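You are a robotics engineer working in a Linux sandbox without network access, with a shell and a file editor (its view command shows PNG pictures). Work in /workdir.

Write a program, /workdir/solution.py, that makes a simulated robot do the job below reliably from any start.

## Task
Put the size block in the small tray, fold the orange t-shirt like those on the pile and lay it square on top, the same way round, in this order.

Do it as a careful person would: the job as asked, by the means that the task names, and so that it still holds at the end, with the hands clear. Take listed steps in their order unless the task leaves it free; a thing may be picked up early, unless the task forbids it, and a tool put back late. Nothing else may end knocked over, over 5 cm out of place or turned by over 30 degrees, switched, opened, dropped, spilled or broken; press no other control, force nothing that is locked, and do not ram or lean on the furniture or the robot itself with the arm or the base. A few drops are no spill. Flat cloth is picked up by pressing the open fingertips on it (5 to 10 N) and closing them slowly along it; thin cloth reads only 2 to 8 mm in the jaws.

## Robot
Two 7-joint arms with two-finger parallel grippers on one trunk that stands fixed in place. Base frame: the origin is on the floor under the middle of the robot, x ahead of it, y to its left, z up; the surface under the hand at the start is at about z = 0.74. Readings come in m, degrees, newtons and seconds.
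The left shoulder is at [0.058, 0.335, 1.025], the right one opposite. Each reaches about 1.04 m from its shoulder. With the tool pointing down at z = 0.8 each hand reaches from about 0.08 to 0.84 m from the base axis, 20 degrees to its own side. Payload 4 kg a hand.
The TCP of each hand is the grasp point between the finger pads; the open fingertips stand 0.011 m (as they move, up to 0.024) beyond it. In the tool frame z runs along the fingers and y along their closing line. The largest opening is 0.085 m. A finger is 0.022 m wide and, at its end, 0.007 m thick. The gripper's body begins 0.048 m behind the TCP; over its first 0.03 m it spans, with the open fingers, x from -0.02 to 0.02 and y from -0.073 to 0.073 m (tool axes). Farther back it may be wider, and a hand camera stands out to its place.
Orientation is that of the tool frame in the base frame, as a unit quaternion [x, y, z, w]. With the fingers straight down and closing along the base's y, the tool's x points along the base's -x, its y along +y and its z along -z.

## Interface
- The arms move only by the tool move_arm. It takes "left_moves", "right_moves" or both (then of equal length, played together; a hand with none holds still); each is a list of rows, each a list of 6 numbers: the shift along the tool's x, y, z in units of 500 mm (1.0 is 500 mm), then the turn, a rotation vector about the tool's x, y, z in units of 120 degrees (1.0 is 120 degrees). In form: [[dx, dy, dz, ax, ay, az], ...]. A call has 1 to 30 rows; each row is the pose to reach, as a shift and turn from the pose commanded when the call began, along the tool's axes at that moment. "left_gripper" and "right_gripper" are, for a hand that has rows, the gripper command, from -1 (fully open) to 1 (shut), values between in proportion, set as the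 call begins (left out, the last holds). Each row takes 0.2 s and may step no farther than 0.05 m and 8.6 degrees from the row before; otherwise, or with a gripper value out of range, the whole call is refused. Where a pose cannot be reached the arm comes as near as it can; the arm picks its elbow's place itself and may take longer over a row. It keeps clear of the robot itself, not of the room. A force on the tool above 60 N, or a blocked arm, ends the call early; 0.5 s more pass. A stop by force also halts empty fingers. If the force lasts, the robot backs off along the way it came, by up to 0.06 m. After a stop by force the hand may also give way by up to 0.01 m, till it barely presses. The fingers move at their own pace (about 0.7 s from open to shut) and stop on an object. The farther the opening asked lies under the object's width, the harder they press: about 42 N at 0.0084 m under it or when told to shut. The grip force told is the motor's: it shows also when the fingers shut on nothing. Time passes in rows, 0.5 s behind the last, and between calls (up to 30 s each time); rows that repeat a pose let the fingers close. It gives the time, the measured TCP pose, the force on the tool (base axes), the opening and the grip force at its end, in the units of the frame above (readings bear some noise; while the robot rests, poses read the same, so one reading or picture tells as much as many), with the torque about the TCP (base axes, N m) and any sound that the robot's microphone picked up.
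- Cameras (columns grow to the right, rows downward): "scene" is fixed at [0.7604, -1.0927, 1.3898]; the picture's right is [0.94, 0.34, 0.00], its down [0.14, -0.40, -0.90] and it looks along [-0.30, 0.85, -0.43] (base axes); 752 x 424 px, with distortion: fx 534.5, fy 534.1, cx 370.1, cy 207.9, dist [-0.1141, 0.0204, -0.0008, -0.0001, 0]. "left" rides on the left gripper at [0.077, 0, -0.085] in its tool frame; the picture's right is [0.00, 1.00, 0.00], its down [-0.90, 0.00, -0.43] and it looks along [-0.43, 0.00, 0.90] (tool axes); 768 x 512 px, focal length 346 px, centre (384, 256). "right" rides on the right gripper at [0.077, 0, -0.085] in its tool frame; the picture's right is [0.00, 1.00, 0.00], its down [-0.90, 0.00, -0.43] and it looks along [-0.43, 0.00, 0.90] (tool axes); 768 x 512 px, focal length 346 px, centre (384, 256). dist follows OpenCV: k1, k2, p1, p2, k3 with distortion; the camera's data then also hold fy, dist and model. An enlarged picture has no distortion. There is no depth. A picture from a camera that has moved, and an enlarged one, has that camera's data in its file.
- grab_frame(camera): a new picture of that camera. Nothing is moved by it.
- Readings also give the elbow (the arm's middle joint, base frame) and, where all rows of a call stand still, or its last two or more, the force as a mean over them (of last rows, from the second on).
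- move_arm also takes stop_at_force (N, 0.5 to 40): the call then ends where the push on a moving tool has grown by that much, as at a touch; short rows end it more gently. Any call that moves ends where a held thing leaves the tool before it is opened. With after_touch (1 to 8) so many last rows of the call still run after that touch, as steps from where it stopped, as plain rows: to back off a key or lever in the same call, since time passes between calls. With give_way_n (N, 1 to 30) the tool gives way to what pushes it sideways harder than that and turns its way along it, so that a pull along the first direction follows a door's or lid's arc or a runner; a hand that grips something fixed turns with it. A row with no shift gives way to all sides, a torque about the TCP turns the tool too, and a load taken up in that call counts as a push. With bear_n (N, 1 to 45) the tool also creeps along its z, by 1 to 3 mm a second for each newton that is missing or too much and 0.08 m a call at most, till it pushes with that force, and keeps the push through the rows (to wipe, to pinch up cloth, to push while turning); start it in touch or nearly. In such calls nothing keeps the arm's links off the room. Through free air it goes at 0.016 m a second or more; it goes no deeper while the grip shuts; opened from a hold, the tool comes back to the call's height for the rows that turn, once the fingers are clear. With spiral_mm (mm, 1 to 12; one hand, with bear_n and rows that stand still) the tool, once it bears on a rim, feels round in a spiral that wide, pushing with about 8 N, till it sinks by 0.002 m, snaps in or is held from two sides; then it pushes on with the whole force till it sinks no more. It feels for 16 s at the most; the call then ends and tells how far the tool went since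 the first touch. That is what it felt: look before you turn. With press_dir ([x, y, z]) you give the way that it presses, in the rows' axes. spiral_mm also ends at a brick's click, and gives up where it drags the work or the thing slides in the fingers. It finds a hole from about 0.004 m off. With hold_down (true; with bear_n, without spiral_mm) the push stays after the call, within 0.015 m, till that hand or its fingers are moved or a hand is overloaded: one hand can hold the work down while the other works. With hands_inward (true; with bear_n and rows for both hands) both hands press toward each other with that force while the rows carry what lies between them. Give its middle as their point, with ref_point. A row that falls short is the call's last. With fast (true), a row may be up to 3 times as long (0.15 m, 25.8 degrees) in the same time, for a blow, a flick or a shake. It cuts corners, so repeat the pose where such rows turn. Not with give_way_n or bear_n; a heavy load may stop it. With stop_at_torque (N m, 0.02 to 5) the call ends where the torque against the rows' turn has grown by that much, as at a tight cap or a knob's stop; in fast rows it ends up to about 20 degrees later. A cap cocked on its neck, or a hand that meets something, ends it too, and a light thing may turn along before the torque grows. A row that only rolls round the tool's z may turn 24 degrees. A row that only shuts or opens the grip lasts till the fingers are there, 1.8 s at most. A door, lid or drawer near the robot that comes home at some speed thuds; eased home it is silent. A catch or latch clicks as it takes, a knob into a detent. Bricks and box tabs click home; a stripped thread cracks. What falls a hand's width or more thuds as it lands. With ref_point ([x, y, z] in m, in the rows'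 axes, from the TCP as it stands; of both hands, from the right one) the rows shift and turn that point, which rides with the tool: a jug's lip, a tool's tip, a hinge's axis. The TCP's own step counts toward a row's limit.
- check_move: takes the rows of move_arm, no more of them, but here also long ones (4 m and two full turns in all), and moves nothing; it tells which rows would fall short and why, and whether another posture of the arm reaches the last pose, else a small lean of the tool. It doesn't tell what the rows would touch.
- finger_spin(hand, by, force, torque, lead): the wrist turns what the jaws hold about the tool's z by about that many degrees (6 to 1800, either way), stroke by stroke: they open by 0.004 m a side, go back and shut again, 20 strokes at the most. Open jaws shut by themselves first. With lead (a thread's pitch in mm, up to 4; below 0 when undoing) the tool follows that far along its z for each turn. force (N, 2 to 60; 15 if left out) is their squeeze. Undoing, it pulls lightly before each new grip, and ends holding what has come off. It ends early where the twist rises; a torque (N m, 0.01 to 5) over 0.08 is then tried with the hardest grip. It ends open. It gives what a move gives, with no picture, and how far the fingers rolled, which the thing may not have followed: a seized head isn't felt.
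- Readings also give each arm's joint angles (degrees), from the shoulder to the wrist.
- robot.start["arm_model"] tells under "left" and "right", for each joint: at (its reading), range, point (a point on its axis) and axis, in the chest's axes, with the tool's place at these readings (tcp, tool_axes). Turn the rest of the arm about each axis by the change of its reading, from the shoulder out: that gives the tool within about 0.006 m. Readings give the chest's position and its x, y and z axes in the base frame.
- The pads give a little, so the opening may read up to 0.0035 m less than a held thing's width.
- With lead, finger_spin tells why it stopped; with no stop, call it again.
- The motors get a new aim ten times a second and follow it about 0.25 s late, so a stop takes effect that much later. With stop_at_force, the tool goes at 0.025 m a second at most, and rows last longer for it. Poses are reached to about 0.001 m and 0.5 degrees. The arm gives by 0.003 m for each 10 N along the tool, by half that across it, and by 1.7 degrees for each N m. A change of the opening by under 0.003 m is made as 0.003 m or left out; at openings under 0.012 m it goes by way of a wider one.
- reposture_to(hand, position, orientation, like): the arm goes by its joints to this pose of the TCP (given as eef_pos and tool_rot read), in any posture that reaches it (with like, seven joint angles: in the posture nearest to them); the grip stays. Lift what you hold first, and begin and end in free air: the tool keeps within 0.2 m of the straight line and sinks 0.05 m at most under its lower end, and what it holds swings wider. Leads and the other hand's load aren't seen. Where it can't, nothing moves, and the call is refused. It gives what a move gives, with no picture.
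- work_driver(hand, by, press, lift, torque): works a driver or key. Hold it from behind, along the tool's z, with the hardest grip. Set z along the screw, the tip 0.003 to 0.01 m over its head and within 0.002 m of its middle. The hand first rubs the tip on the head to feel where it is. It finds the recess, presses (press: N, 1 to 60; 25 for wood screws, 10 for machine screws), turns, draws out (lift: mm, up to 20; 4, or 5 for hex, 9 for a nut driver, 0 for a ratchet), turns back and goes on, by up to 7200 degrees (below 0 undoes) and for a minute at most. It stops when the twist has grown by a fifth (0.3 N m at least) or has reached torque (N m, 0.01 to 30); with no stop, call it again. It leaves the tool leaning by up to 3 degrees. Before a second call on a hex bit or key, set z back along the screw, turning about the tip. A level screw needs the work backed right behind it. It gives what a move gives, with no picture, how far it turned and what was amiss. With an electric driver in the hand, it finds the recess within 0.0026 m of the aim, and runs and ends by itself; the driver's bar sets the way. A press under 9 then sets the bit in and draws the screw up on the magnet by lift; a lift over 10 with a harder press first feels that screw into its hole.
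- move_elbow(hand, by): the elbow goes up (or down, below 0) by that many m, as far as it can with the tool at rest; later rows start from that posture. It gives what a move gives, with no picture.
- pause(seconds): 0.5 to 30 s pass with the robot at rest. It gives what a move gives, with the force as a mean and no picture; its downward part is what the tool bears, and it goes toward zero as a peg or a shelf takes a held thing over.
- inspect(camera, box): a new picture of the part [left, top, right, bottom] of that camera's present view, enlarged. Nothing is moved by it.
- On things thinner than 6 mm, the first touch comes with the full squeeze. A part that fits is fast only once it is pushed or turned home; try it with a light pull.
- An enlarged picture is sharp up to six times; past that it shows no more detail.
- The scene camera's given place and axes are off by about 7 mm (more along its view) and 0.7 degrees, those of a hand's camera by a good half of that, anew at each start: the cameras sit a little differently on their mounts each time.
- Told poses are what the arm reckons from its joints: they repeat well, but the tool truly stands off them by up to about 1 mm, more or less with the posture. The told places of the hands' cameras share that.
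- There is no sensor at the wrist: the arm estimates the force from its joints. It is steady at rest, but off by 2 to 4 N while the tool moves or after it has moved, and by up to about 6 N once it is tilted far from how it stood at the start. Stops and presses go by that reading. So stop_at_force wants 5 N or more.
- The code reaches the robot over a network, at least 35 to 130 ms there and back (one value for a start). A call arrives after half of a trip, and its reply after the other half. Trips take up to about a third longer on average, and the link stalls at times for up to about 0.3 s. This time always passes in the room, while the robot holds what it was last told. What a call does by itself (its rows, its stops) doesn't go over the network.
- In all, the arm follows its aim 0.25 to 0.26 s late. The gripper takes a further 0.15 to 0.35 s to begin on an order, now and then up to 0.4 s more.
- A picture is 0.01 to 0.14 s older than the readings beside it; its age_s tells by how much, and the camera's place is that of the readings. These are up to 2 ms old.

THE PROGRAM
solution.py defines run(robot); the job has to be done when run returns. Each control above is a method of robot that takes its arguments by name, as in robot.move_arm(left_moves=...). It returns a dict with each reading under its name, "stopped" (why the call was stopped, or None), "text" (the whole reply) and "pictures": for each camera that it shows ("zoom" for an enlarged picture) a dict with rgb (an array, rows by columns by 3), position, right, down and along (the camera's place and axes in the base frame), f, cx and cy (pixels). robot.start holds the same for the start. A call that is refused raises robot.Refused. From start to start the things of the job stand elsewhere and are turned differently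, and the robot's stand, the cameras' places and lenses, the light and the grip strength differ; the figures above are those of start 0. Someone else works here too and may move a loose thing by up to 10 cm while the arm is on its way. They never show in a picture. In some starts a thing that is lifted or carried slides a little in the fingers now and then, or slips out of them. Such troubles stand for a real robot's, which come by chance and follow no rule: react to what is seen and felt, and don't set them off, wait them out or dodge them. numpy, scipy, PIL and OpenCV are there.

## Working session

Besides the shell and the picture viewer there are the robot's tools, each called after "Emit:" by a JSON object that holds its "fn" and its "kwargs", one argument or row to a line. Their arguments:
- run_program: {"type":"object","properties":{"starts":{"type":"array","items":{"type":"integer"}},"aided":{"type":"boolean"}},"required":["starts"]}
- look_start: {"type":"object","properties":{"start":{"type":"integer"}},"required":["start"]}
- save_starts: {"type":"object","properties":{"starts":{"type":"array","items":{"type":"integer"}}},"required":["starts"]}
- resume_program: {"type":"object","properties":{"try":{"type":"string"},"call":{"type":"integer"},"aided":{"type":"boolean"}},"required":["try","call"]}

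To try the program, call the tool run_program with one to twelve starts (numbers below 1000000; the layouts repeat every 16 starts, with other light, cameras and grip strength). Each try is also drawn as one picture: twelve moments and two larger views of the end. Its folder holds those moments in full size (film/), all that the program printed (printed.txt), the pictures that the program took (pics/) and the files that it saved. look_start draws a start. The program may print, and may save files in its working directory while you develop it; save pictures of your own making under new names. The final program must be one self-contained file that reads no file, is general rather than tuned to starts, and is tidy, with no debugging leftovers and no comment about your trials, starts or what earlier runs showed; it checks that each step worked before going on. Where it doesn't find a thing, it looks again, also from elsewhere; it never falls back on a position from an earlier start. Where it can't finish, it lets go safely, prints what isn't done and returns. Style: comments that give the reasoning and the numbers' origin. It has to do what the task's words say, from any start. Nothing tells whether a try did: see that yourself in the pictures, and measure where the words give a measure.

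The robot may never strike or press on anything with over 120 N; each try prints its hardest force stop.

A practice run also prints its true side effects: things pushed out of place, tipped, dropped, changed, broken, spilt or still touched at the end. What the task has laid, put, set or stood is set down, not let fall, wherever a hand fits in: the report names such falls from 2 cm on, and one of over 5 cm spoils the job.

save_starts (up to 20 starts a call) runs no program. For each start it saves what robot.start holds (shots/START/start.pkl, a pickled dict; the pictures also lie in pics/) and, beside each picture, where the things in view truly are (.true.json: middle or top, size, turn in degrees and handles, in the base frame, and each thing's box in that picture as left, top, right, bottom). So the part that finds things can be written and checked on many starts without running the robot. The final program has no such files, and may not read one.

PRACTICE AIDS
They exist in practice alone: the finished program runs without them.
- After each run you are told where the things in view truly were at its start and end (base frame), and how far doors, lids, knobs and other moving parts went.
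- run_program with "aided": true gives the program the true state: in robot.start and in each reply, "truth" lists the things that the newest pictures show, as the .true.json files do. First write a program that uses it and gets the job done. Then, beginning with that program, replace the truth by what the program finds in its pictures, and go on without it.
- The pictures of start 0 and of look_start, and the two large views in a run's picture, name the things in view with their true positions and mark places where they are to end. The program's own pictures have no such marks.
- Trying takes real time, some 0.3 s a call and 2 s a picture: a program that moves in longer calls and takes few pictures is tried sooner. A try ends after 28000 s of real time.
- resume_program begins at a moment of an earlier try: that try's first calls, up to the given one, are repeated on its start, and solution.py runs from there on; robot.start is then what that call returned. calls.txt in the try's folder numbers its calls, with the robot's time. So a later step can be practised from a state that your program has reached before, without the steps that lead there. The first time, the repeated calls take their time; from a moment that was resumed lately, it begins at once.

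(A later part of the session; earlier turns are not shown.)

```bash
cd /workdir; cat mk.sh; wc -l parts/*; cat parts/00_trace* parts/10_motion*
```

```text
cat parts/00_trace.py parts/[1-8]*.py parts/${1:-90_run}.py > solution.py; python -m py_compile solution.py; python -m pyflakes solution.py 2>/dev/null
   12 parts/00_trace.py
  178 parts/10_motion.py
  189 parts/20_sight.py
   57 parts/30_hands.py
  299 parts/40_bench.py
  316 parts/50_shirt.py
   16 parts/90_run.py
   16 parts/x0.py
   10 parts/x1.py
 1093 total
import time as _time, sys as _sys
_T0=_time.time(); _LOG=[]
def log(*a):
    if not _LOG: _LOG.append(open('log.txt','w'))
    print(*a,file=_LOG[0],flush=True)
def trace(A,tag):
    s=A.state
    extra=[l for l in s['text'].split('\n') if 'short' in l or 'sound' in l or 'heard' in l or 'left the' in l]
    log('   %5.1f w%4.0f %s'%(s['clock'],_time.time()-_T0,tag),s['stopped'] or '',*['%s %s F%s w%.4f'%(h[0],[round(x,3) for x in s[h+'_eef_pos']],s[h+'_force'][2],s[h+'_width']) for h in ('left','right')],*extra)
def truth(A,name='orange t-shirt'):
    for t in A.state.get('truth',[]):
        if t['name']==name: return t
import itertools

import cv2
import numpy as np
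from scipy import ndimage, optimize
from scipy.spatial.transform import Rotation

HANDS = ('left', 'right')
SIDE = {'left': 1.0, 'right': -1.0}
OTHER = {'left': 'right', 'right': 'left'}
UP = np.array([0.0, 0.0, 1.0])
TABLE = 0.74
OPEN = 0.085
SHOULDER = {h: np.array([0.058, 0.335 * SIDE[h], 1.025]) for h in HANDS}
UPPER_ARM, FOREARM, WRIST = 0.421, 0.3145, 0.3095
REACH = (0.262, 0.71)
CAMERA = np.array([0.077, 0.0, -0.085])
POSTURE = [-11, 13, -56, 68, 24, 89, -40]
HEADS = (-150, 100)


class Trouble(Exception):
    """A step that cannot be done."""


def unit(v):
    return np.asarray(v, float) / max(np.linalg.norm(v), 1e-9)


def way(angle):
    return np.array([np.cos(np.radians(angle)), np.sin(np.radians(angle))])


def bearing(v):
    return float(np.degrees(np.arctan2(v[1], v[0])))


def wrap(angle, period=360.0):
    return (angle + period / 2) % period - period / 2


def across(v):
    return np.array([-v[1], v[0]])


def at(xy, height):
    return np.array([xy[0], xy[1], TABLE + height])


def frame(head=0.0, lean=0.0):
    return Rotation.from_euler('ZY', [head, -lean], degrees=True).as_matrix() @ np.diag([1.0, -1.0, -1.0])


def strain(hand, p, R):
    """Above 0 where the wrist would be too far from the shoulder, too near to it, or bent too sharply."""
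    arm = p - WRIST * R[:, 2] - SHOULDER[hand]
    span = np.linalg.norm(arm)
    along = arm / span
    lift = unit(UP - along[2] * along)
    sag = np.arccos(np.clip((span ** 2 + FOREARM ** 2 - UPPER_ARM ** 2) / (2 * span * FOREARM), -1, 1))
    forearm = along * np.cos(sag) - lift * np.sin(sag)
    bend = np.arccos(np.clip(forearm @ R[:, 2], -1, 1))
    return max(span - REACH[1], REACH[0] - span, 0.3 * (bend - np.radians(100)))


def eased(hand, p, R):
    """R, tipped away from the shoulder or toward it as far as the arm needs to get to p."""
    if strain(hand, p, R) <= 0:
        return R
    ray = unit(p - SHOULDER[hand])
    turn = unit(np.cross(R[:, 2], ray))
    cramped = np.linalg.norm(p - WRIST * R[:, 2] - SHOULDER[hand]) < REACH[0]
    turn *= -0.7 if cramped else np.arccos(np.clip(R[:, 2] @ ray, -1, 1))
    low, high = 0.0, 0.9
    for _ in range(9):
        mid = (low + high) / 2
        low, high = (mid, high) if strain(hand, p, Rotation.from_rotvec(turn * mid).as_matrix() @ R) > 0 else (low, mid)
    return Rotation.from_rotvec(turn * high).as_matrix() @ R


def apart(A, B):
    return np.degrees(np.arccos(np.clip((np.sum(A * B) - 1) / 2, -1, 1)))


def between(a, b, share):
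    turn = Rotation.from_matrix(a[1].T @ b[1]).as_rotvec()
    return a[0] + share * (b[0] - a[0]), a[1] @ Rotation.from_rotvec(share * turn).as_matrix()


def rolled(R, axis, angle):
    return Rotation.from_rotvec(np.radians(angle) * np.r_[axis, 0.0]).as_matrix() @ R


class Arms:
    def __init__(self, robot):
        self.robot = robot
        self.state = dict(robot.start)

    def pos(self, hand):
        return np.array(self.state[hand + '_eef_pos'], float)

    def rot(self, hand):
        return Rotation.from_quat(self.state[hand + '_tool_rot']).as_matrix()

    def width(self, hand):
        return self.state[hand + '_width']

    def play(self, rows, jaws=None, **options):
        for hand, poses in rows.items():
            p0, R0 = self.pos(hand), self.rot(hand)
            options[hand + '_moves'] = [
                np.r_[R0.T @ (p - p0) / 0.5, Rotation.from_matrix(R0.T @ R).as_rotvec(degrees=True) / 120].tolist()
                for p, R in poses]
            if jaws and hand in jaws:
                options[hand + '_gripper'] = float(np.clip(1 - 2 * jaws[hand] / 0.085, -1, 1))
        self.state.update(self.robot.move_arm(**options))
        trace(self, 'move %d rows' % len(poses))
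        return not self.state['stopped'] and 'short by' not in self.state['text']

    def move(self, paths, speed=0.5, jaws=None, rest=0, soft=False, **options):
        """paths: {hand: [(p, R), ...]}"""
        now = {h: (self.pos(h), self.rot(h)) for h in paths}
        fine = {h: [now[h]] for h in paths}
        for i in range(len(next(iter(paths.values())))):
            goal = {h: (now[h][0] if paths[h][i][0] is None else np.asarray(paths[h][i][0], float),
                        now[h][1] if paths[h][i][1] is None else paths[h][i][1]) for h in paths}
            n = 1 + int(max(max(np.linalg.norm(goal[h][0] - now[h][0]) / 0.006, apart(goal[h][1], now[h][1]) / 1.5) for h in paths))
            share = np.arange(1, n + 1)[:, None] / n
            for h in paths:
                turn = Rotation.from_matrix(now[h][1].T @ goal[h][1]).as_rotvec()
                fine[h] += [(p, eased(h, p, R)) for p, R in zip(now[h][0] + share * (goal[h][0] - now[h][0]),
                                                                now[h][1] @ Rotation.from_rotvec(share * turn).as_matrix())]
            now = goal
        fast = speed > 0.22
        step, swing = 0.2 * speed, 20.0 if fast else 6.5
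        cost = np.cumsum(np.max([[0.0] + [max(np.linalg.norm(b[0] - a[0]) / step, apart(a[1], b[1]) / swing)
                                          for a, b in zip(f, f[1:])] for f in fine.values()], axis=0))
        n = max(1, int(np.ceil(cost[-1] * (1.5 if soft else 1))))
        share = np.arange(1, n + 1) / n
        if soft:
            share = share - 0.5 * np.sin(2 * np.pi * share) / (2 * np.pi)
        picks = np.interp(np.r_[share, np.ones(rest)] * cost[-1], cost + 1e-9 * np.arange(len(cost)), np.arange(len(cost)))
        rows = {h: [between(f[int(k)], f[min(int(k) + 1, len(f) - 1)], k % 1) for k in picks] for h, f in fine.items()}
        if fast:
            options['fast'] = True
        for first in range(0, len(picks), 30):
            if not self.play({h: rows[h][first:first + 30] for h in paths}, jaws, **options):
                return False
        return True

    def hold(self, hands, rows=1, jaws=None, **options):
        for hand in hands:
            options[hand + '_moves'] = [[0.0] * 6] * rows
            if jaws is not None:
                options[hand + '_gripper'] = float(np.clip(1 - 2 * jaws / 0.085, -1, 1))
        self.state.update(self.robot.move_arm(**options))
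        trace(self, 'hold %s' % jaws)

    def rise(self, hands, height=0.16):
        """Lifts those of the hands that are low straight up, over everything on the table."""
        low = [h for h in hands if self.pos(h)[2] < TABLE + height - 0.03]
        if low:
            self.move({h: [(at(self.pos(h), height), None)] for h in low})

    def let_go(self):
        """Lowers whatever the hands hold until it is borne, opens them and lifts them clear."""
        held = [h for h in HANDS if self.width(h) > 0.001 and self.state[h + '_gripper_force'] > 5]
        if held:
            self.move({h: [(at(self.pos(h), min(0.12, self.pos(h)[2] - TABLE)), None)] for h in held}, speed=0.2)
            self.move({h: [(at(self.pos(h), 0.03), None)] for h in held}, speed=0.05, stop_at_force=6)
            self.hold(held, jaws=min(OPEN, max(self.width(h) for h in held) + 0.02))
        self.rise(HANDS)

    def repose(self, hand, p, R):
        self.state.update(self.robot.reposture_to(hand=hand, position=p.tolist(), like=POSTURE,
                                                  orientation=Rotation.from_matrix(R).as_quat().tolist()))
        trace(self, 'repose')
```

```bash
cd /workdir; cat parts/20_sight* parts/30_hands*
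```

```text
# ---------------------------------------------------------------- sight

# Pictures are laid onto a map of the table with 2 mm cells, about a pixel from the survey height.
# It covers all that the arms can reach.
CELL = 0.002
MAP_CORNER = np.array([1.12, 0.8])
GRID = MAP_CORNER - CELL * np.moveaxis(np.indices((520, 900)), 0, -1)


def cells(xy):
    """(column, row) in the map."""
    return ((MAP_CORNER - np.asarray(xy, float)) / CELL)[..., ::-1]


def sample(layer, xy):
    return ndimage.map_coordinates(layer, np.moveaxis(cells(xy), -1, 0)[::-1], order=1, mode='nearest')


def filled(polygon):
    corners = np.round(cells(polygon) * 8).astype(np.int32)
    return cv2.fillPoly(np.zeros(GRID.shape[:2], np.uint8), [corners], 1, shift=3) > 0


def hull(points):
    return cv2.convexHull(np.asarray(points, np.float32))[:, 0].astype(float)


def outside(mask):
    """Distance to the mask's outline, below 0 inside."""
    out, within = (cv2.distanceTransform(m.astype(np.uint8), cv2.DIST_L2, 5).clip(0, 999) for m in (~mask, mask))
    return (out - within - 0.5 * np.sign(out - within)) * CELL


def grown(mask, by):
    return outside(mask) < by


def area(mask):
    return np.count_nonzero(mask) * CELL ** 2


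def largest(mask, least):
    """The largest patch of the mask, its holes filled; None if it covers under `least` m^2."""
    labels, count = ndimage.label(mask)
    if count:
        patch = labels == 1 + np.bincount(labels.ravel())[1:].argmax()
        if area(patch) >= least:
            return ndimage.binary_fill_holes(patch)
    return None


def outline(mask):
    found = cv2.findContours(mask.astype(np.uint8), cv2.RETR_EXTERNAL, cv2.CHAIN_APPROX_NONE)[0]
    return MAP_CORNER - CELL * max(found, key=len)[:, 0, ::-1]


class Box:
    """A rectangle seen from above; half holds its half sizes along and across its bearing."""

    def __init__(self, centre, angle, half=(0, 0)):
        self.centre, self.angle, self.half = np.array(centre, float), float(angle), np.array(half, float)
        self.axes = np.array([way(angle), way(angle + 90)])

    @classmethod
    def fit(cls, mask):
        """The rectangle that most of the outline lies on, with its bearing along the longer side."""
        points = outline(mask)
        centre, size, angle = cv2.minAreaRect(points.astype(np.float32))
        best = optimize.least_squares(lambda q: cls(q[:2], q[2] * 500, q[3:]).distance(points),
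                                      [*centre, angle / 500, size[0] / 2, size[1] / 2], loss='cauchy', f_scale=0.003).x
        box = cls(best[:2], best[2] * 500, best[3:] + CELL / 2)
        return box if box.half[0] >= box.half[1] else box.facing(box.angle + 90)

    def facing(self, angle):
        """The same rectangle, with that one of its four bearings which is nearest to the angle."""
        quarters = round(wrap(angle - self.angle) / 90)
        return Box(self.centre, wrap(self.angle + 90 * quarters), self.half[::-1] if quarters % 2 else self.half)

    def point(self, along, aside=0.0):
        return self.place([along, aside])

    def place(self, local):
        return self.centre + np.asarray(local) @ self.axes

    def local(self, xy):
        return (np.asarray(xy) - self.centre) @ self.axes.T

    def corners(self, margin=0.0):
        return self.centre + np.array([[1, 1], [1, -1], [-1, -1], [-1, 1]]) * (self.half + margin) @ self.axes

    def distance(self, xy):
        return (np.abs(self.local(xy)) - self.half).max(-1)


class View:
    """One picture of a hand's camera, split into layers that are above 0 where their colour shows."""

    def __init__(self, picture, jaws, grey=None, mount=np.zeros(6)):
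        """mount: how the camera is shifted and turned from its told place, in its own axes."""
        told = np.array([picture['right'], picture['down'], picture['along']], float)
        self.eye = picture['position'] + mount[:3] @ told
        self.axes = Rotation.from_rotvec(mount[3:]).as_matrix().T @ told
        lens = np.array([[picture['f'], 0, picture['cx']], [0, picture['f'], picture['cy']], [0, 0, 1]], float)
        self.projection = lens @ self.axes
        rgb = cv2.GaussianBlur(np.asarray(picture['rgb'])[..., :3].astype(np.float32), (0, 0), 0.7) + 1
        rows, columns = np.indices(rgb.shape[:2])
        down, aside = (rows - picture['cy']) / picture['f'], np.abs(columns - picture['cx']) / picture['f']
        # The fingers fill the lower part of the picture; wide open, they leave a gap in the middle.
        clear = (down < 0.12) | (aside < 0.27) & (down < 0.55) if jaws > 0.08 else down < 0.07
        # The table is grey, so its colour tells the camera's cast.
        if grey is None:
            pale = (down < 0.07) & (aside < 0.5) & (rgb.min(-1) > 0.65 * rgb.max(-1))
            grey = np.median(rgb[pale], axis=0) if pale.any() else np.full(3, 128, np.float32)
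        self.grey = grey
        r, g, b = np.moveaxis(rgb / grey, -1, 0)
        warm, red = (r - b) / (r + b), (r - g) / (r + g)
        # The cloth reads warm 0.48 and red 0.28, the table 0, floor and wall warm 0.1 and more.
        # Each threshold lies half way, where the edge between two colours is.
        orange = np.minimum(red / 0.15, warm / 0.24) - 1
        # The print's green is 1.15 times the red of the cloth around it, the table's only 0.75 times.
        cloth = (orange > 0).astype(np.float32)
        around = (cv2.blur(r * cloth, (31, 31)) + 0.01) / (cv2.blur(cloth, (31, 31)) + 0.001)
        self.layers = {
            'clear': clear - 0.5,
            'orange': orange,
            'yellow': np.minimum(warm - 0.14, g - b - 0.58 * (r - b)),
            'blue': -warm - 0.14,
            'white': g - 0.93 * around,
            'bare': np.minimum(0.055 - np.abs(cv2.blur(warm, (3, 3))), g - 0.35)}

    def plan(self, layer, height):
        """Where on the map the layer shows, if it lies that high above the table."""
        ground = np.column_stack([[0, -CELL, 0], [-CELL, 0, 0], at(MAP_CORNER, height) - self.eye])
        return cv2.warpPerspective(self.layers[layer].astype(np.float32), self.projection @ ground, GRID.shape[1::-1],
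                                   flags=cv2.INTER_LINEAR | cv2.WARP_INVERSE_MAP, borderValue=-1) > 0

    def shadow(self, points, top, height):
        """The part of the map at that height which an upright prism hides from this camera."""
        spread = (self.eye[2] - TABLE - height) / (self.eye[2] - TABLE - top)
        return filled(hull(np.vstack([points, self.eye[:2] + spread * (points - self.eye[:2])])))


def merged(views, layer, height, hidden=None):
    """What the views show of a layer. Two cameras disagree by some mm; their outlines are averaged."""
    seen = [v.plan('clear', height) for v in views]
    if hidden is not None:
        seen = [s & ~v.shadow(*hidden, height) for s, v in zip(seen, views)]
    masks = [v.plan(layer, height) & s for s, v in zip(seen, views)]
    anywhere = np.any(masks, axis=0)
    return sum(outside(np.where(s, m, anywhere)) for s, m in zip(seen, masks)) < 0


def mount_error(sightings):
    """The shift and turn of a camera on its mount that make its rays to one mark meet; None if they don't.

    sightings: (view, the point on its ray where the mark seemed to be). Rays are trusted to 0.7 mm;
    the mount is off by about 3 mm and 0.3 degrees about each axis.
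    """
    def misses(q):
        turn = Rotation.from_rotvec(q[3:6]).as_matrix()
        return np.concatenate([np.cross(v.axes @ (q[6:] - v.eye) - q[:3], turn @ v.axes @ unit(seen - v.eye))
                               for v, seen in sightings])

    start = np.r_[np.zeros(6), np.mean([seen for _, seen in sightings], axis=0)]
    best = optimize.least_squares(lambda q: np.r_[misses(q) / 0.0007, q[:3] / 0.003, q[3:6] / 0.005], start,
                                  loss='soft_l1', f_scale=2, x_scale=0.001).x
    log('mount', best[:3] * 1000, np.degrees(best[3:6]), best[6:], 1000 * np.linalg.norm(misses(best).reshape(-1, 3), axis=1))
    return best[:6] if np.abs(misses(best)).max() < 0.004 else None


def table_top(views):
    """The table, whose edges run along the base's axes: scanned outward from under the hands."""
    seen = np.sum([v.plan('clear', 0) for v in views], axis=0)
    top = np.sum([v.plan('clear', 0) & (v.plan('bare', 0) | v.plan('orange', 0) | v.plan('blue', 0)) for v in views], axis=0)
    middle = np.mean([v.eye[:2] for v in views], axis=0) + [0.08, -0.1]
    column, row = cells(middle).astype(int)

    def run(share, start):
        off = np.flatnonzero(np.r_[True, share < 0.6, True]) - 1
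        return off[off < start].max() + 0.5, off[off > start].min() - 0.5

    columns = slice(column - 175, column + 175)
    ends = run(top[:, columns].sum(1) / seen[:, columns].sum(1).clip(1), row)
    rows = slice(int(ends[0]), int(ends[1]))
    far, near = MAP_CORNER[0] - CELL * np.array(ends)
    left, right = MAP_CORNER[1] - CELL * np.array(run(top[rows].sum(0) / seen[rows].sum(0).clip(1), column))
    return Box([(far + near) / 2, (left + right) / 2], 0, [(far - near) / 2, (left - right) / 2])


# ---------------------------------------------------------------- handling cloth

TIPS = 0.024  # The fingertips stand this far beyond the TCP when the jaws are half open or less.
JAWS = 0.04


def stances(hand, xy, heads, least=20, turn=0.0):
    """Those heads from which the hand gets to xy and can go on to turn so far, each with the lean that it needs.

    The lean of 20 degrees brings the camera in over the fingers, away from the wall and the other hand.
    """
    for head in wrap(np.asarray(heads, float)):
        if all(HEADS[0] <= a * SIDE[hand] <= HEADS[1] for a in (head, head + turn)):
            for lean in [*range(least, 65, 5), *range(least - 5, -1, -5)]:
                if strain(hand, at(xy, TIPS), frame(head, lean)) <= 0:
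                    yield head, lean
                    break


def stance(hand, xy, edge, slack=45.0, turn=0.0):
    """(head, lean) for a pinch at xy whose jaws close as squarely as they can across an edge of that bearing."""
    offs = np.arange(-slack, slack + 1, 7.5)
    found = list(stances(hand, xy, np.r_[edge + offs, edge + offs + 180], turn=turn))
    if not found:
        raise Trouble('a place on the table is out of reach')
    return min(found, key=lambda s: abs(wrap(s[0] - edge, 180)) + 0.7 * abs(s[1] - 20) + 0.05 * abs(s[0] + 60 * SIDE[hand]))


def pinch(arms, grips, jaws=JAWS, thick=0.004, ground=0.0):
    """Presses the open fingertips on the cloth with 7 N and shuts them along it. grips: {hand: (xy, R)}"""
    arms.move({h: [(at(xy, ground + 0.11), R)] for h, (xy, R) in grips.items()}, jaws=dict.fromkeys(grips, jaws))
    arms.move({h: [(at(xy, ground + thick + TIPS + 0.003), R)] for h, (xy, R) in grips.items()}, speed=0.2)
    press = unit(sum(R.T @ -UP for _, R in grips.values())).tolist()
    arms.hold(grips, rows=5, bear_n=7, press_dir=press)
    arms.hold(grips, jaws=0.0, bear_n=7, press_dir=press)
    check_hold(arms, grips)


def check_hold(arms, hands):
    """Cloth reads 2 mm or more in the jaws, and empty jaws next to nothing."""
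    if any(arms.width(h) < 0.001 for h in hands):
        raise Trouble('the cloth is not in the fingers')


def carry(arms, paths, **options):
    """Moves hands that hold cloth; a call ends by itself where the cloth slips out."""
    if not arms.move(paths, **options) and arms.state['stopped']:
        raise Trouble('a move with the cloth was cut short (%s)' % arms.state['stopped'])
    check_hold(arms, paths)


def release(arms, hands, jaws=0.025):
    """Opens just enough to let go, so that the fingers don't spread the cloth, and draws them out upward."""
    arms.hold(hands, jaws=jaws)
    arms.move({h: [(arms.pos(h) + 0.07 * UP, None)] for h in hands}, speed=0.2)
```

```bash
cd /workdir; cat parts/40_bench*
```

```text
# ---------------------------------------------------------------- the table and the hard things on it

RIM = 0.016  # Height of the tray.
BLOCK = 0.018  # Thickness of the block.
LANE = 0.30  # Half the shirt's span over the sleeves, and 3 cm to spare.


def camera_pose(xy, height, head=0.0, lean=22.0):
    """The TCP's pose that puts the hand's camera above xy."""
    R = frame(head, lean)
    return at(xy, height) - R @ CAMERA, R


class Bench:
    """Looks at the table, and handles the block and the tray."""

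    def __init__(self, robot):
        self.arms = Arms(robot)
        self.grey, self.mount = {}, dict.fromkeys(HANDS, np.zeros(6))
        self.table = self.on_table = self.pile = self.pile_top = self.pile_print = self.tray_home = None

    @property
    def near(self):
        return self.table.centre[0] - self.table.half[0]

    @property
    def lane(self):
        """y of the line along which the shirt is worked: as near to the pile as the sleeves allow."""
        return self.pile.corners()[:, 1].max() + LANE

    def view(self, hand):
        self.arms.state.update(self.arms.robot.grab_frame(camera=hand))
        view = View(self.arms.state['pictures'][hand], self.arms.width(hand), self.grey.get(hand), self.mount[hand])
        self.grey[hand] = view.grey
        return view

    def survey(self, y, ahead=0.2, height=0.58, lean=22.0):
        """Both cameras look down from either side of y, so far ahead of the table's near edge."""
        self.arms.rise(HANDS)
        self.arms.move({h: [camera_pose([self.near + ahead, y + 0.14 * SIDE[h]], height, 0, lean)] for h in HANDS},
                       jaws=dict.fromkeys(HANDS, OPEN), rest=1)
        return [self.view(h) for h in HANDS]

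    def stand_by(self, hand):
        """The pose in which a hand leaves the table to the other."""
        return np.array([0.38, 0.58 * SIDE[hand], 1.2]), frame(0, 10)

    def sweep(self, first):
        """Surveys from more and more places, for as long as the caller goes on looking."""
        for aside, ahead in ((first, 0.2), (-first, 0.2), (first, 0.1), (0.0, 0.3), (1.5 * first, 0.3), (-first, 0.1)):
            yield self.survey(self.table.centre[1] + aside, ahead)

    def get_ready(self):
        """Brings both arms into a posture from which the wrists can turn both ways, and measures the table."""
        arms = self.arms
        poses = {h: camera_pose([0.45, 0.17 * SIDE[h]], 0.62, 0, 20) for h in HANDS}
        arms.move({h: [(np.array([0.42, 0.28 * SIDE[h], 1.2]), None)] for h in HANDS})
        for hand in HANDS:
            arms.repose(hand, *poses[hand])
        views = []
        for lean in (18, 40):
            arms.move({h: [camera_pose([0.45, 0.17 * SIDE[h]], 0.62, 0, lean)] for h in HANDS},
                      jaws=dict.fromkeys(HANDS, OPEN), rest=1)
            views += [self.view(h) for h in HANDS]
        self.table = table_top(views)
        self.on_table = filled(self.table.corners(-0.004))
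        log('table', self.table.centre - self.table.half, self.table.centre + self.table.half)
        if self.table.half.min() < 0.25:
            raise Trouble('the table was not made out')

    def tray_in(self, views):
        blue = largest(merged(views, 'blue', RIM) & self.on_table, 0.002)
        tray = blue is not None and Box.fit(filled(hull(GRID[blue])))
        whole = tray and np.any([v.plan('clear', RIM) for v in views], axis=0)[filled(tray.corners(0.005))].all()
        return tray if whole and 0.035 < tray.half.min() and tray.half.max() < 0.07 else None

    def block_in(self, views, height):
        yellow = largest(merged(views, 'yellow', height) & self.on_table, 0.0006)
        return None if yellow is None else Box.fit(filled(hull(GRID[yellow])))

    def find_tray(self):
        for views in self.sweep(0.25):
            tray = self.tray_in(views)
            if tray:
                return tray
        raise Trouble('the tray was not found')

    def find_block(self):
        """The block's top and its height: the one at which both cameras see yellow in the same place."""
        heights = np.arange(0.01, 0.14, 0.005)
        for views in self.sweep(0.25 if self.pile else -0.2):
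            shared = [area(views[0].plan('yellow', h) & views[1].plan('yellow', h) & self.on_table) for h in heights]
            height = heights[np.argmax(shared)]
            block = max(shared) > 0.0005 and self.block_in(views, height)
            if block:
                return block, height
        raise Trouble('the block was not found')

    def close_look(self, hand, xy, height, head, lean, find, behind=0.0):
        """Looks at a thing from 0.2 m above, and follows it until it lies where the last look put it."""
        for _ in range(4):
            self.arms.move({hand: [camera_pose(xy - behind * way(head), height + 0.22, head, lean)]}, rest=1)
            box = find([self.view(hand)])
            log('  close look', xy, box and (box.centre, box.angle, box.half))
            if not box:
                self.arms.move({hand: [camera_pose(xy - 0.15 * way(head), height + 0.42, head, lean)]}, rest=1)
                box = find([self.view(hand)])
                if not box:
                    break
            elif np.linalg.norm(box.centre - xy) < 0.02:
                return box
            xy = box.centre
        raise Trouble('a thing is no longer where it was seen')

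    def pick_block(self, block, height, lean):
        """Takes the block by two sides with the right hand. Returns the height of what it lay on."""
        arms, hand = self.arms, 'right'
        radial = block.facing(bearing(block.centre - SHOULDER[hand][:2])).angle
        head = next((a for a in (radial, radial + 90, radial - 90) if HEADS[0] <= -a <= HEADS[1]
                     and strain(hand, at(block.centre, height), frame(a, lean)) <= 0), radial)
        arms.move({'left': [self.stand_by('left')], hand: [camera_pose(block.centre, height + 0.3, head, lean)]},
                  jaws={hand: OPEN})
        block = self.close_look(hand, block.centre, height, head, lean, lambda v: self.block_in(v, height)).facing(head)
        # The leaning fingertips reach ahead of the TCP; they are to close on the block's middle.
        xy, R = block.point(-0.014 * np.sin(np.radians(lean))), frame(block.angle, lean)
        span = 2 * block.half[1]
        arms.move({hand: [(at(xy, height + 0.04), R)]}, speed=0.2, jaws={hand: span + 0.025})
        arms.move({hand: [(at(xy, max(height - 0.03, 0.012)), R)]}, speed=0.05, stop_at_force=5)
        felt = arms.pos(hand)[2] - TABLE
        arms.move({hand: [(at(xy, felt + 0.007), R)]}, speed=0.05)
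        arms.hold([hand], jaws=0.0)
        arms.move({hand: [(at(xy, max(felt, 0.09) + 0.06), R)]}, speed=0.15)
        if arms.width(hand) < 0.012:
            raise Trouble('the block is not in the fingers')
        return felt - 0.019

    def set_block(self, tray, lean):
        """Sets the block down in the tray, lengthwise where the arm's reach allows it."""
        arms, hand = self.arms, 'right'
        held = arms.width(hand)

        def best_head(tray):
            radial = bearing(tray.centre - SHOULDER[hand][:2])
            heads = [a for a in radial + np.arange(-50, 50, 2.5) if strain(hand, at(tray.centre, 0.025), frame(a, lean)) <= 0]
            return min(heads or [radial], key=lambda a: abs(wrap(a - tray.angle, 90)) + 0.1 * abs(wrap(a - tray.angle - 90, 180)))

        # The way over passes 4 cm above the heap.
        head = best_head(tray)
        arms.move({hand: [(at(tray.centre - 0.11 * way(head), 0.15), frame(head, lean))]}, speed=0.22, soft=True)
        tray = self.close_look(hand, tray.centre, 0.04, head, lean, self.tray_in, behind=0.12)
        head = best_head(tray)
        xy, R = tray.centre - 0.014 * np.sin(np.radians(lean)) * way(head), frame(head, lean)
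        arms.move({hand: [(at(xy, 0.13), R), (at(xy, 0.05), R)]}, speed=0.2)
        if arms.width(hand) < 0.01:
            raise Trouble('the block slipped out')
        arms.move({hand: [(at(xy, 0.012), R)]}, speed=0.05, stop_at_force=5)
        release(arms, [hand], held + 0.011)
        return tray

    def block_to_tray(self):
        for _ in range(5):
            try:
                tray = self.find_tray()
                block, height = self.find_block()
                log('tray', tray.centre, tray.angle, tray.half, 'block', block.centre, block.angle, block.half, height)
                if height < 0.045 and tray.distance(block.corners()).max() < 0.005:
                    return block
                # The block stays level, so it is picked with the lean that the far tray will need.
                radial = bearing(tray.centre - SHOULDER['right'][:2])
                lean = min([s[1] + 5 for s in stances('right', tray.centre, [radial], least=20)] + [55])
                ground = self.pick_block(block, height, lean)
                if self.pile is None:
                    self.pile, self.pile_top = block, ground
                self.set_block(tray, lean)
            except Trouble as trouble:
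                log('trouble', trouble)
                self.arms.let_go()
        raise Trouble('the block is not in the tray')

    def measure_pile(self):
        """The top shirt's rectangle, with its bearing toward the collar.

        From right above, the lower shirts hide behind the top one. The print lies toward the folded end.
        """
        arms, centre, middle = self.arms, self.pile.centre, self.pile_top - 0.012
        for ahead, height in ((-0.05, 0.5), (-0.05, 0.5), (-0.1, 0.55), (-0.03, 0.48)):
            arms.rise(HANDS)
            pose = camera_pose(centre + [ahead, 0], height, 0, 16)
            arms.move({'right': [pose], 'left': [camera_pose([0.45, max(centre[1] + 0.35, 0)], 0.58)]},
                      jaws=dict.fromkeys(HANDS, OPEN), rest=1)
            view = self.view('right')
            orange = view.plan('orange', middle) & view.plan('clear', middle)
            whole = ndimage.binary_fill_holes(orange)
            # Shrinking by 4 cm parts the pile from cloth that touches it.
            core = largest(grown(whole, -0.04) & (np.linalg.norm(GRID - centre, axis=-1) < 0.15), 0.01)
            if core is None:
                continue
            pile = Box.fit(whole & grown(core, 0.052))
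            marks = GRID[view.plan('white', self.pile_top) & (pile.distance(GRID) < -0.02)]
            moved, centre = np.linalg.norm(pile.centre - centre), pile.centre
            log('pile', pile.centre, pile.angle, pile.half, len(marks), marks.mean(0) if len(marks) else 0, self.pile_top)
            if moved < 0.04 and len(marks) > 50:
                # The rounded edges stand out by some mm beyond the rectangle that most of the outline lies on.
                self.pile = Box(pile.centre, pile.angle, pile.half + 0.004).facing(bearing(pile.centre - marks.mean(0)))
                self.pile_print = marks.mean(0)
                return
        raise Trouble('the pile was not made out')

    def calibrate(self, block):
        """Finds how the cameras sit on their mounts: the left looks at the block from several sides, the right at the print."""
        marks = {'left': (block.centre, BLOCK + 0.004, 'yellow'), 'right': (self.pile_print, self.pile_top, 'white')}
        sightings = {h: [] for h in HANDS}
        for head, height, offset in ((0, 0.22, (-0.04, 0)), (85, 0.22, (0, -0.04)), (85, 0.46, (-0.18, -0.1)), (0, 0.46, (-0.2, -0.17)),
                                     (0, 0.46, (-0.12, 0.17)), (-85, 0.46, (-0.18, 0.1)), (-85, 0.22, (0, 0.04))):
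            self.arms.move({h: [camera_pose(np.maximum(xy + offset, [min(xy[0] - 0.04, 0.36), -1]), z + height, head, 20)]
                            for h, (xy, z, _) in marks.items()}, rest=2)
            for hand, (xy, z, layer) in marks.items():
                view = self.view(hand)
                spots = view.plan(layer, z) & (np.linalg.norm(GRID - xy, axis=-1) < 0.075)
                if area(spots) > 0.0008:
                    spots = filled(hull(GRID[spots]))
                    if view.plan('clear', z)[grown(spots, 0.004)].all():
                        sightings[hand].append((view, at(GRID[spots].mean(0), z)))
        for hand in HANDS:
            error = mount_error(sightings[hand]) if len(sightings[hand]) >= 4 else None
            if error is not None:
                self.mount[hand] = error

    def slide_tray(self, tray, goal):
        """The left hand takes the tray by a wall, beside the block, and slides it to the goal (a Box)."""
        arms, hand = self.arms, 'left'
        arms.rise(HANDS)
        head = bearing(tray.centre - SHOULDER[hand][:2]) / 2
        arms.move({hand: [camera_pose(tray.centre, 0.35, head, 25)], 'right': [self.stand_by('right')]}, jaws={hand: OPEN})
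        tray = self.close_look(hand, tray.centre, RIM, head, 25, self.tray_in, behind=0.03)
        block = self.block_in([self.view(hand)], BLOCK + 0.004)
        if not block or tray.distance(block.centre) > 0:
            raise Trouble('the block is not in the tray')
        turn, options = wrap(goal.angle - tray.angle, 180), []
        for quarter in range(4):
            here = tray.facing(tray.angle + 90 * quarter)
            there = Box(goal.centre, here.angle + turn, here.half)
            for side, along in itertools.product((-1, 1), (-1, -0.5, 0, 0.5, 1)):
                # The finger is 22 mm wide and stays 12 mm from the corner; the wall is 3 mm thick.
                spot = along * (here.half[0] - 0.028), side * (here.half[1] - 0.002)
                finger = [here.point(spot[0] + a, spot[1] - side * 0.016) for a in (-0.012, 0, 0.012)]
                leans = [s[1] for box in (here, there) for s in stances(hand, box.point(*spot), [box.angle], least=10)]
                if len(leans) == 2:
                    room = min(block.distance(finger).min(), 0.012)
                    options.append((room - 0.0002 * max(leans) - 0.001 * abs(along), here, there, spot, max(leans)))
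        if not options:
            raise Trouble('the tray is out of reach')
        _, here, there, spot, lean = max(options, key=lambda o: o[0])
        log('  tray grip', _, here.angle, spot, lean, turn)
        spot = spot[0] - TIPS * np.sin(np.radians(lean)) * 0.7, spot[1]
        R, grip = frame(here.angle, lean), TIPS + 0.008
        arms.move({hand: [(at(here.point(*spot), 0.11), R), (at(here.point(*spot), grip + 0.022), R)]}, speed=0.2, jaws={hand: 0.018})
        arms.move({hand: [(at(here.point(*spot), grip), R)]}, speed=0.05, stop_at_force=5)
        if arms.pos(hand)[2] - TABLE < grip + 0.005:
            arms.hold([hand], jaws=0.0)
            if arms.width(hand) > 0.0007:
                arms.move({hand: [(at(there.point(*spot), grip + 0.001), frame(there.angle, lean))]}, speed=0.12, soft=True)
        release(arms, [hand], 0.016)

    def bring_tray(self, goal):
        for _ in range(4):
            tray = self.find_tray()
            log('tray', tray.centre, tray.angle, 'goal', goal.centre, goal.angle)
            if np.linalg.norm(tray.centre - goal.centre) < 0.018 and abs(wrap(tray.angle - goal.angle, 180)) < 12:
                return
            self.slide_tray(tray, goal)
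        raise Trouble('the tray could not be slid')

    def make_room(self):
        """Slides the tray out of the place where the shirt will be spread, by as little as will do."""
        tray = self.find_tray()
        square = Box(tray.centre, 90 * round(tray.angle / 90), tray.half)
        x, y = GRID[..., 0] - self.near, GRID[..., 1] - self.lane
        free = outside((y < 0.21) | (y < LANE - 0.01) & (x < 0.33))
        spots = GRID[::5, ::5].reshape(-1, 2)
        corners = spots[:, None] + square.corners() - tray.centre
        # It stays 1.5 cm inside the table's edges, and leaves the hand 6 cm to the wall.
        fits = (self.table.distance(corners).max(1) < -0.015) & (corners[..., 0].max(1) < self.near + 2 * self.table.half[0] - 0.06)
        room = np.minimum(sample(free, corners).min(1), 0.025)
        best = np.argmax(np.where(fits, room - 0.04 * np.linalg.norm(spots - tray.centre, axis=1), -9))
        log('lane', self.lane, 'room now', sample(free, tray.corners()).min(), 'then', room[best], spots[best])
        if sample(free, tray.corners()).min() < min(0.005, room[best] - 0.01):
            self.tray_home = self.tray_home or tray
            self.bring_tray(Box(spots[best], square.angle, tray.half))

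    def restore_tray(self, edge=-1.0):
        """Slides the tray back; where it would touch cloth that reaches to y = edge, up to 2.5 cm short of its place."""
        if self.tray_home:
            home = self.tray_home
            short = np.clip(edge + 0.008 - home.corners()[:, 1].min(), 0, 0.025)
            self.bring_tray(Box(home.centre + [0, short], home.angle, home.half))
            self.tray_home = None
```

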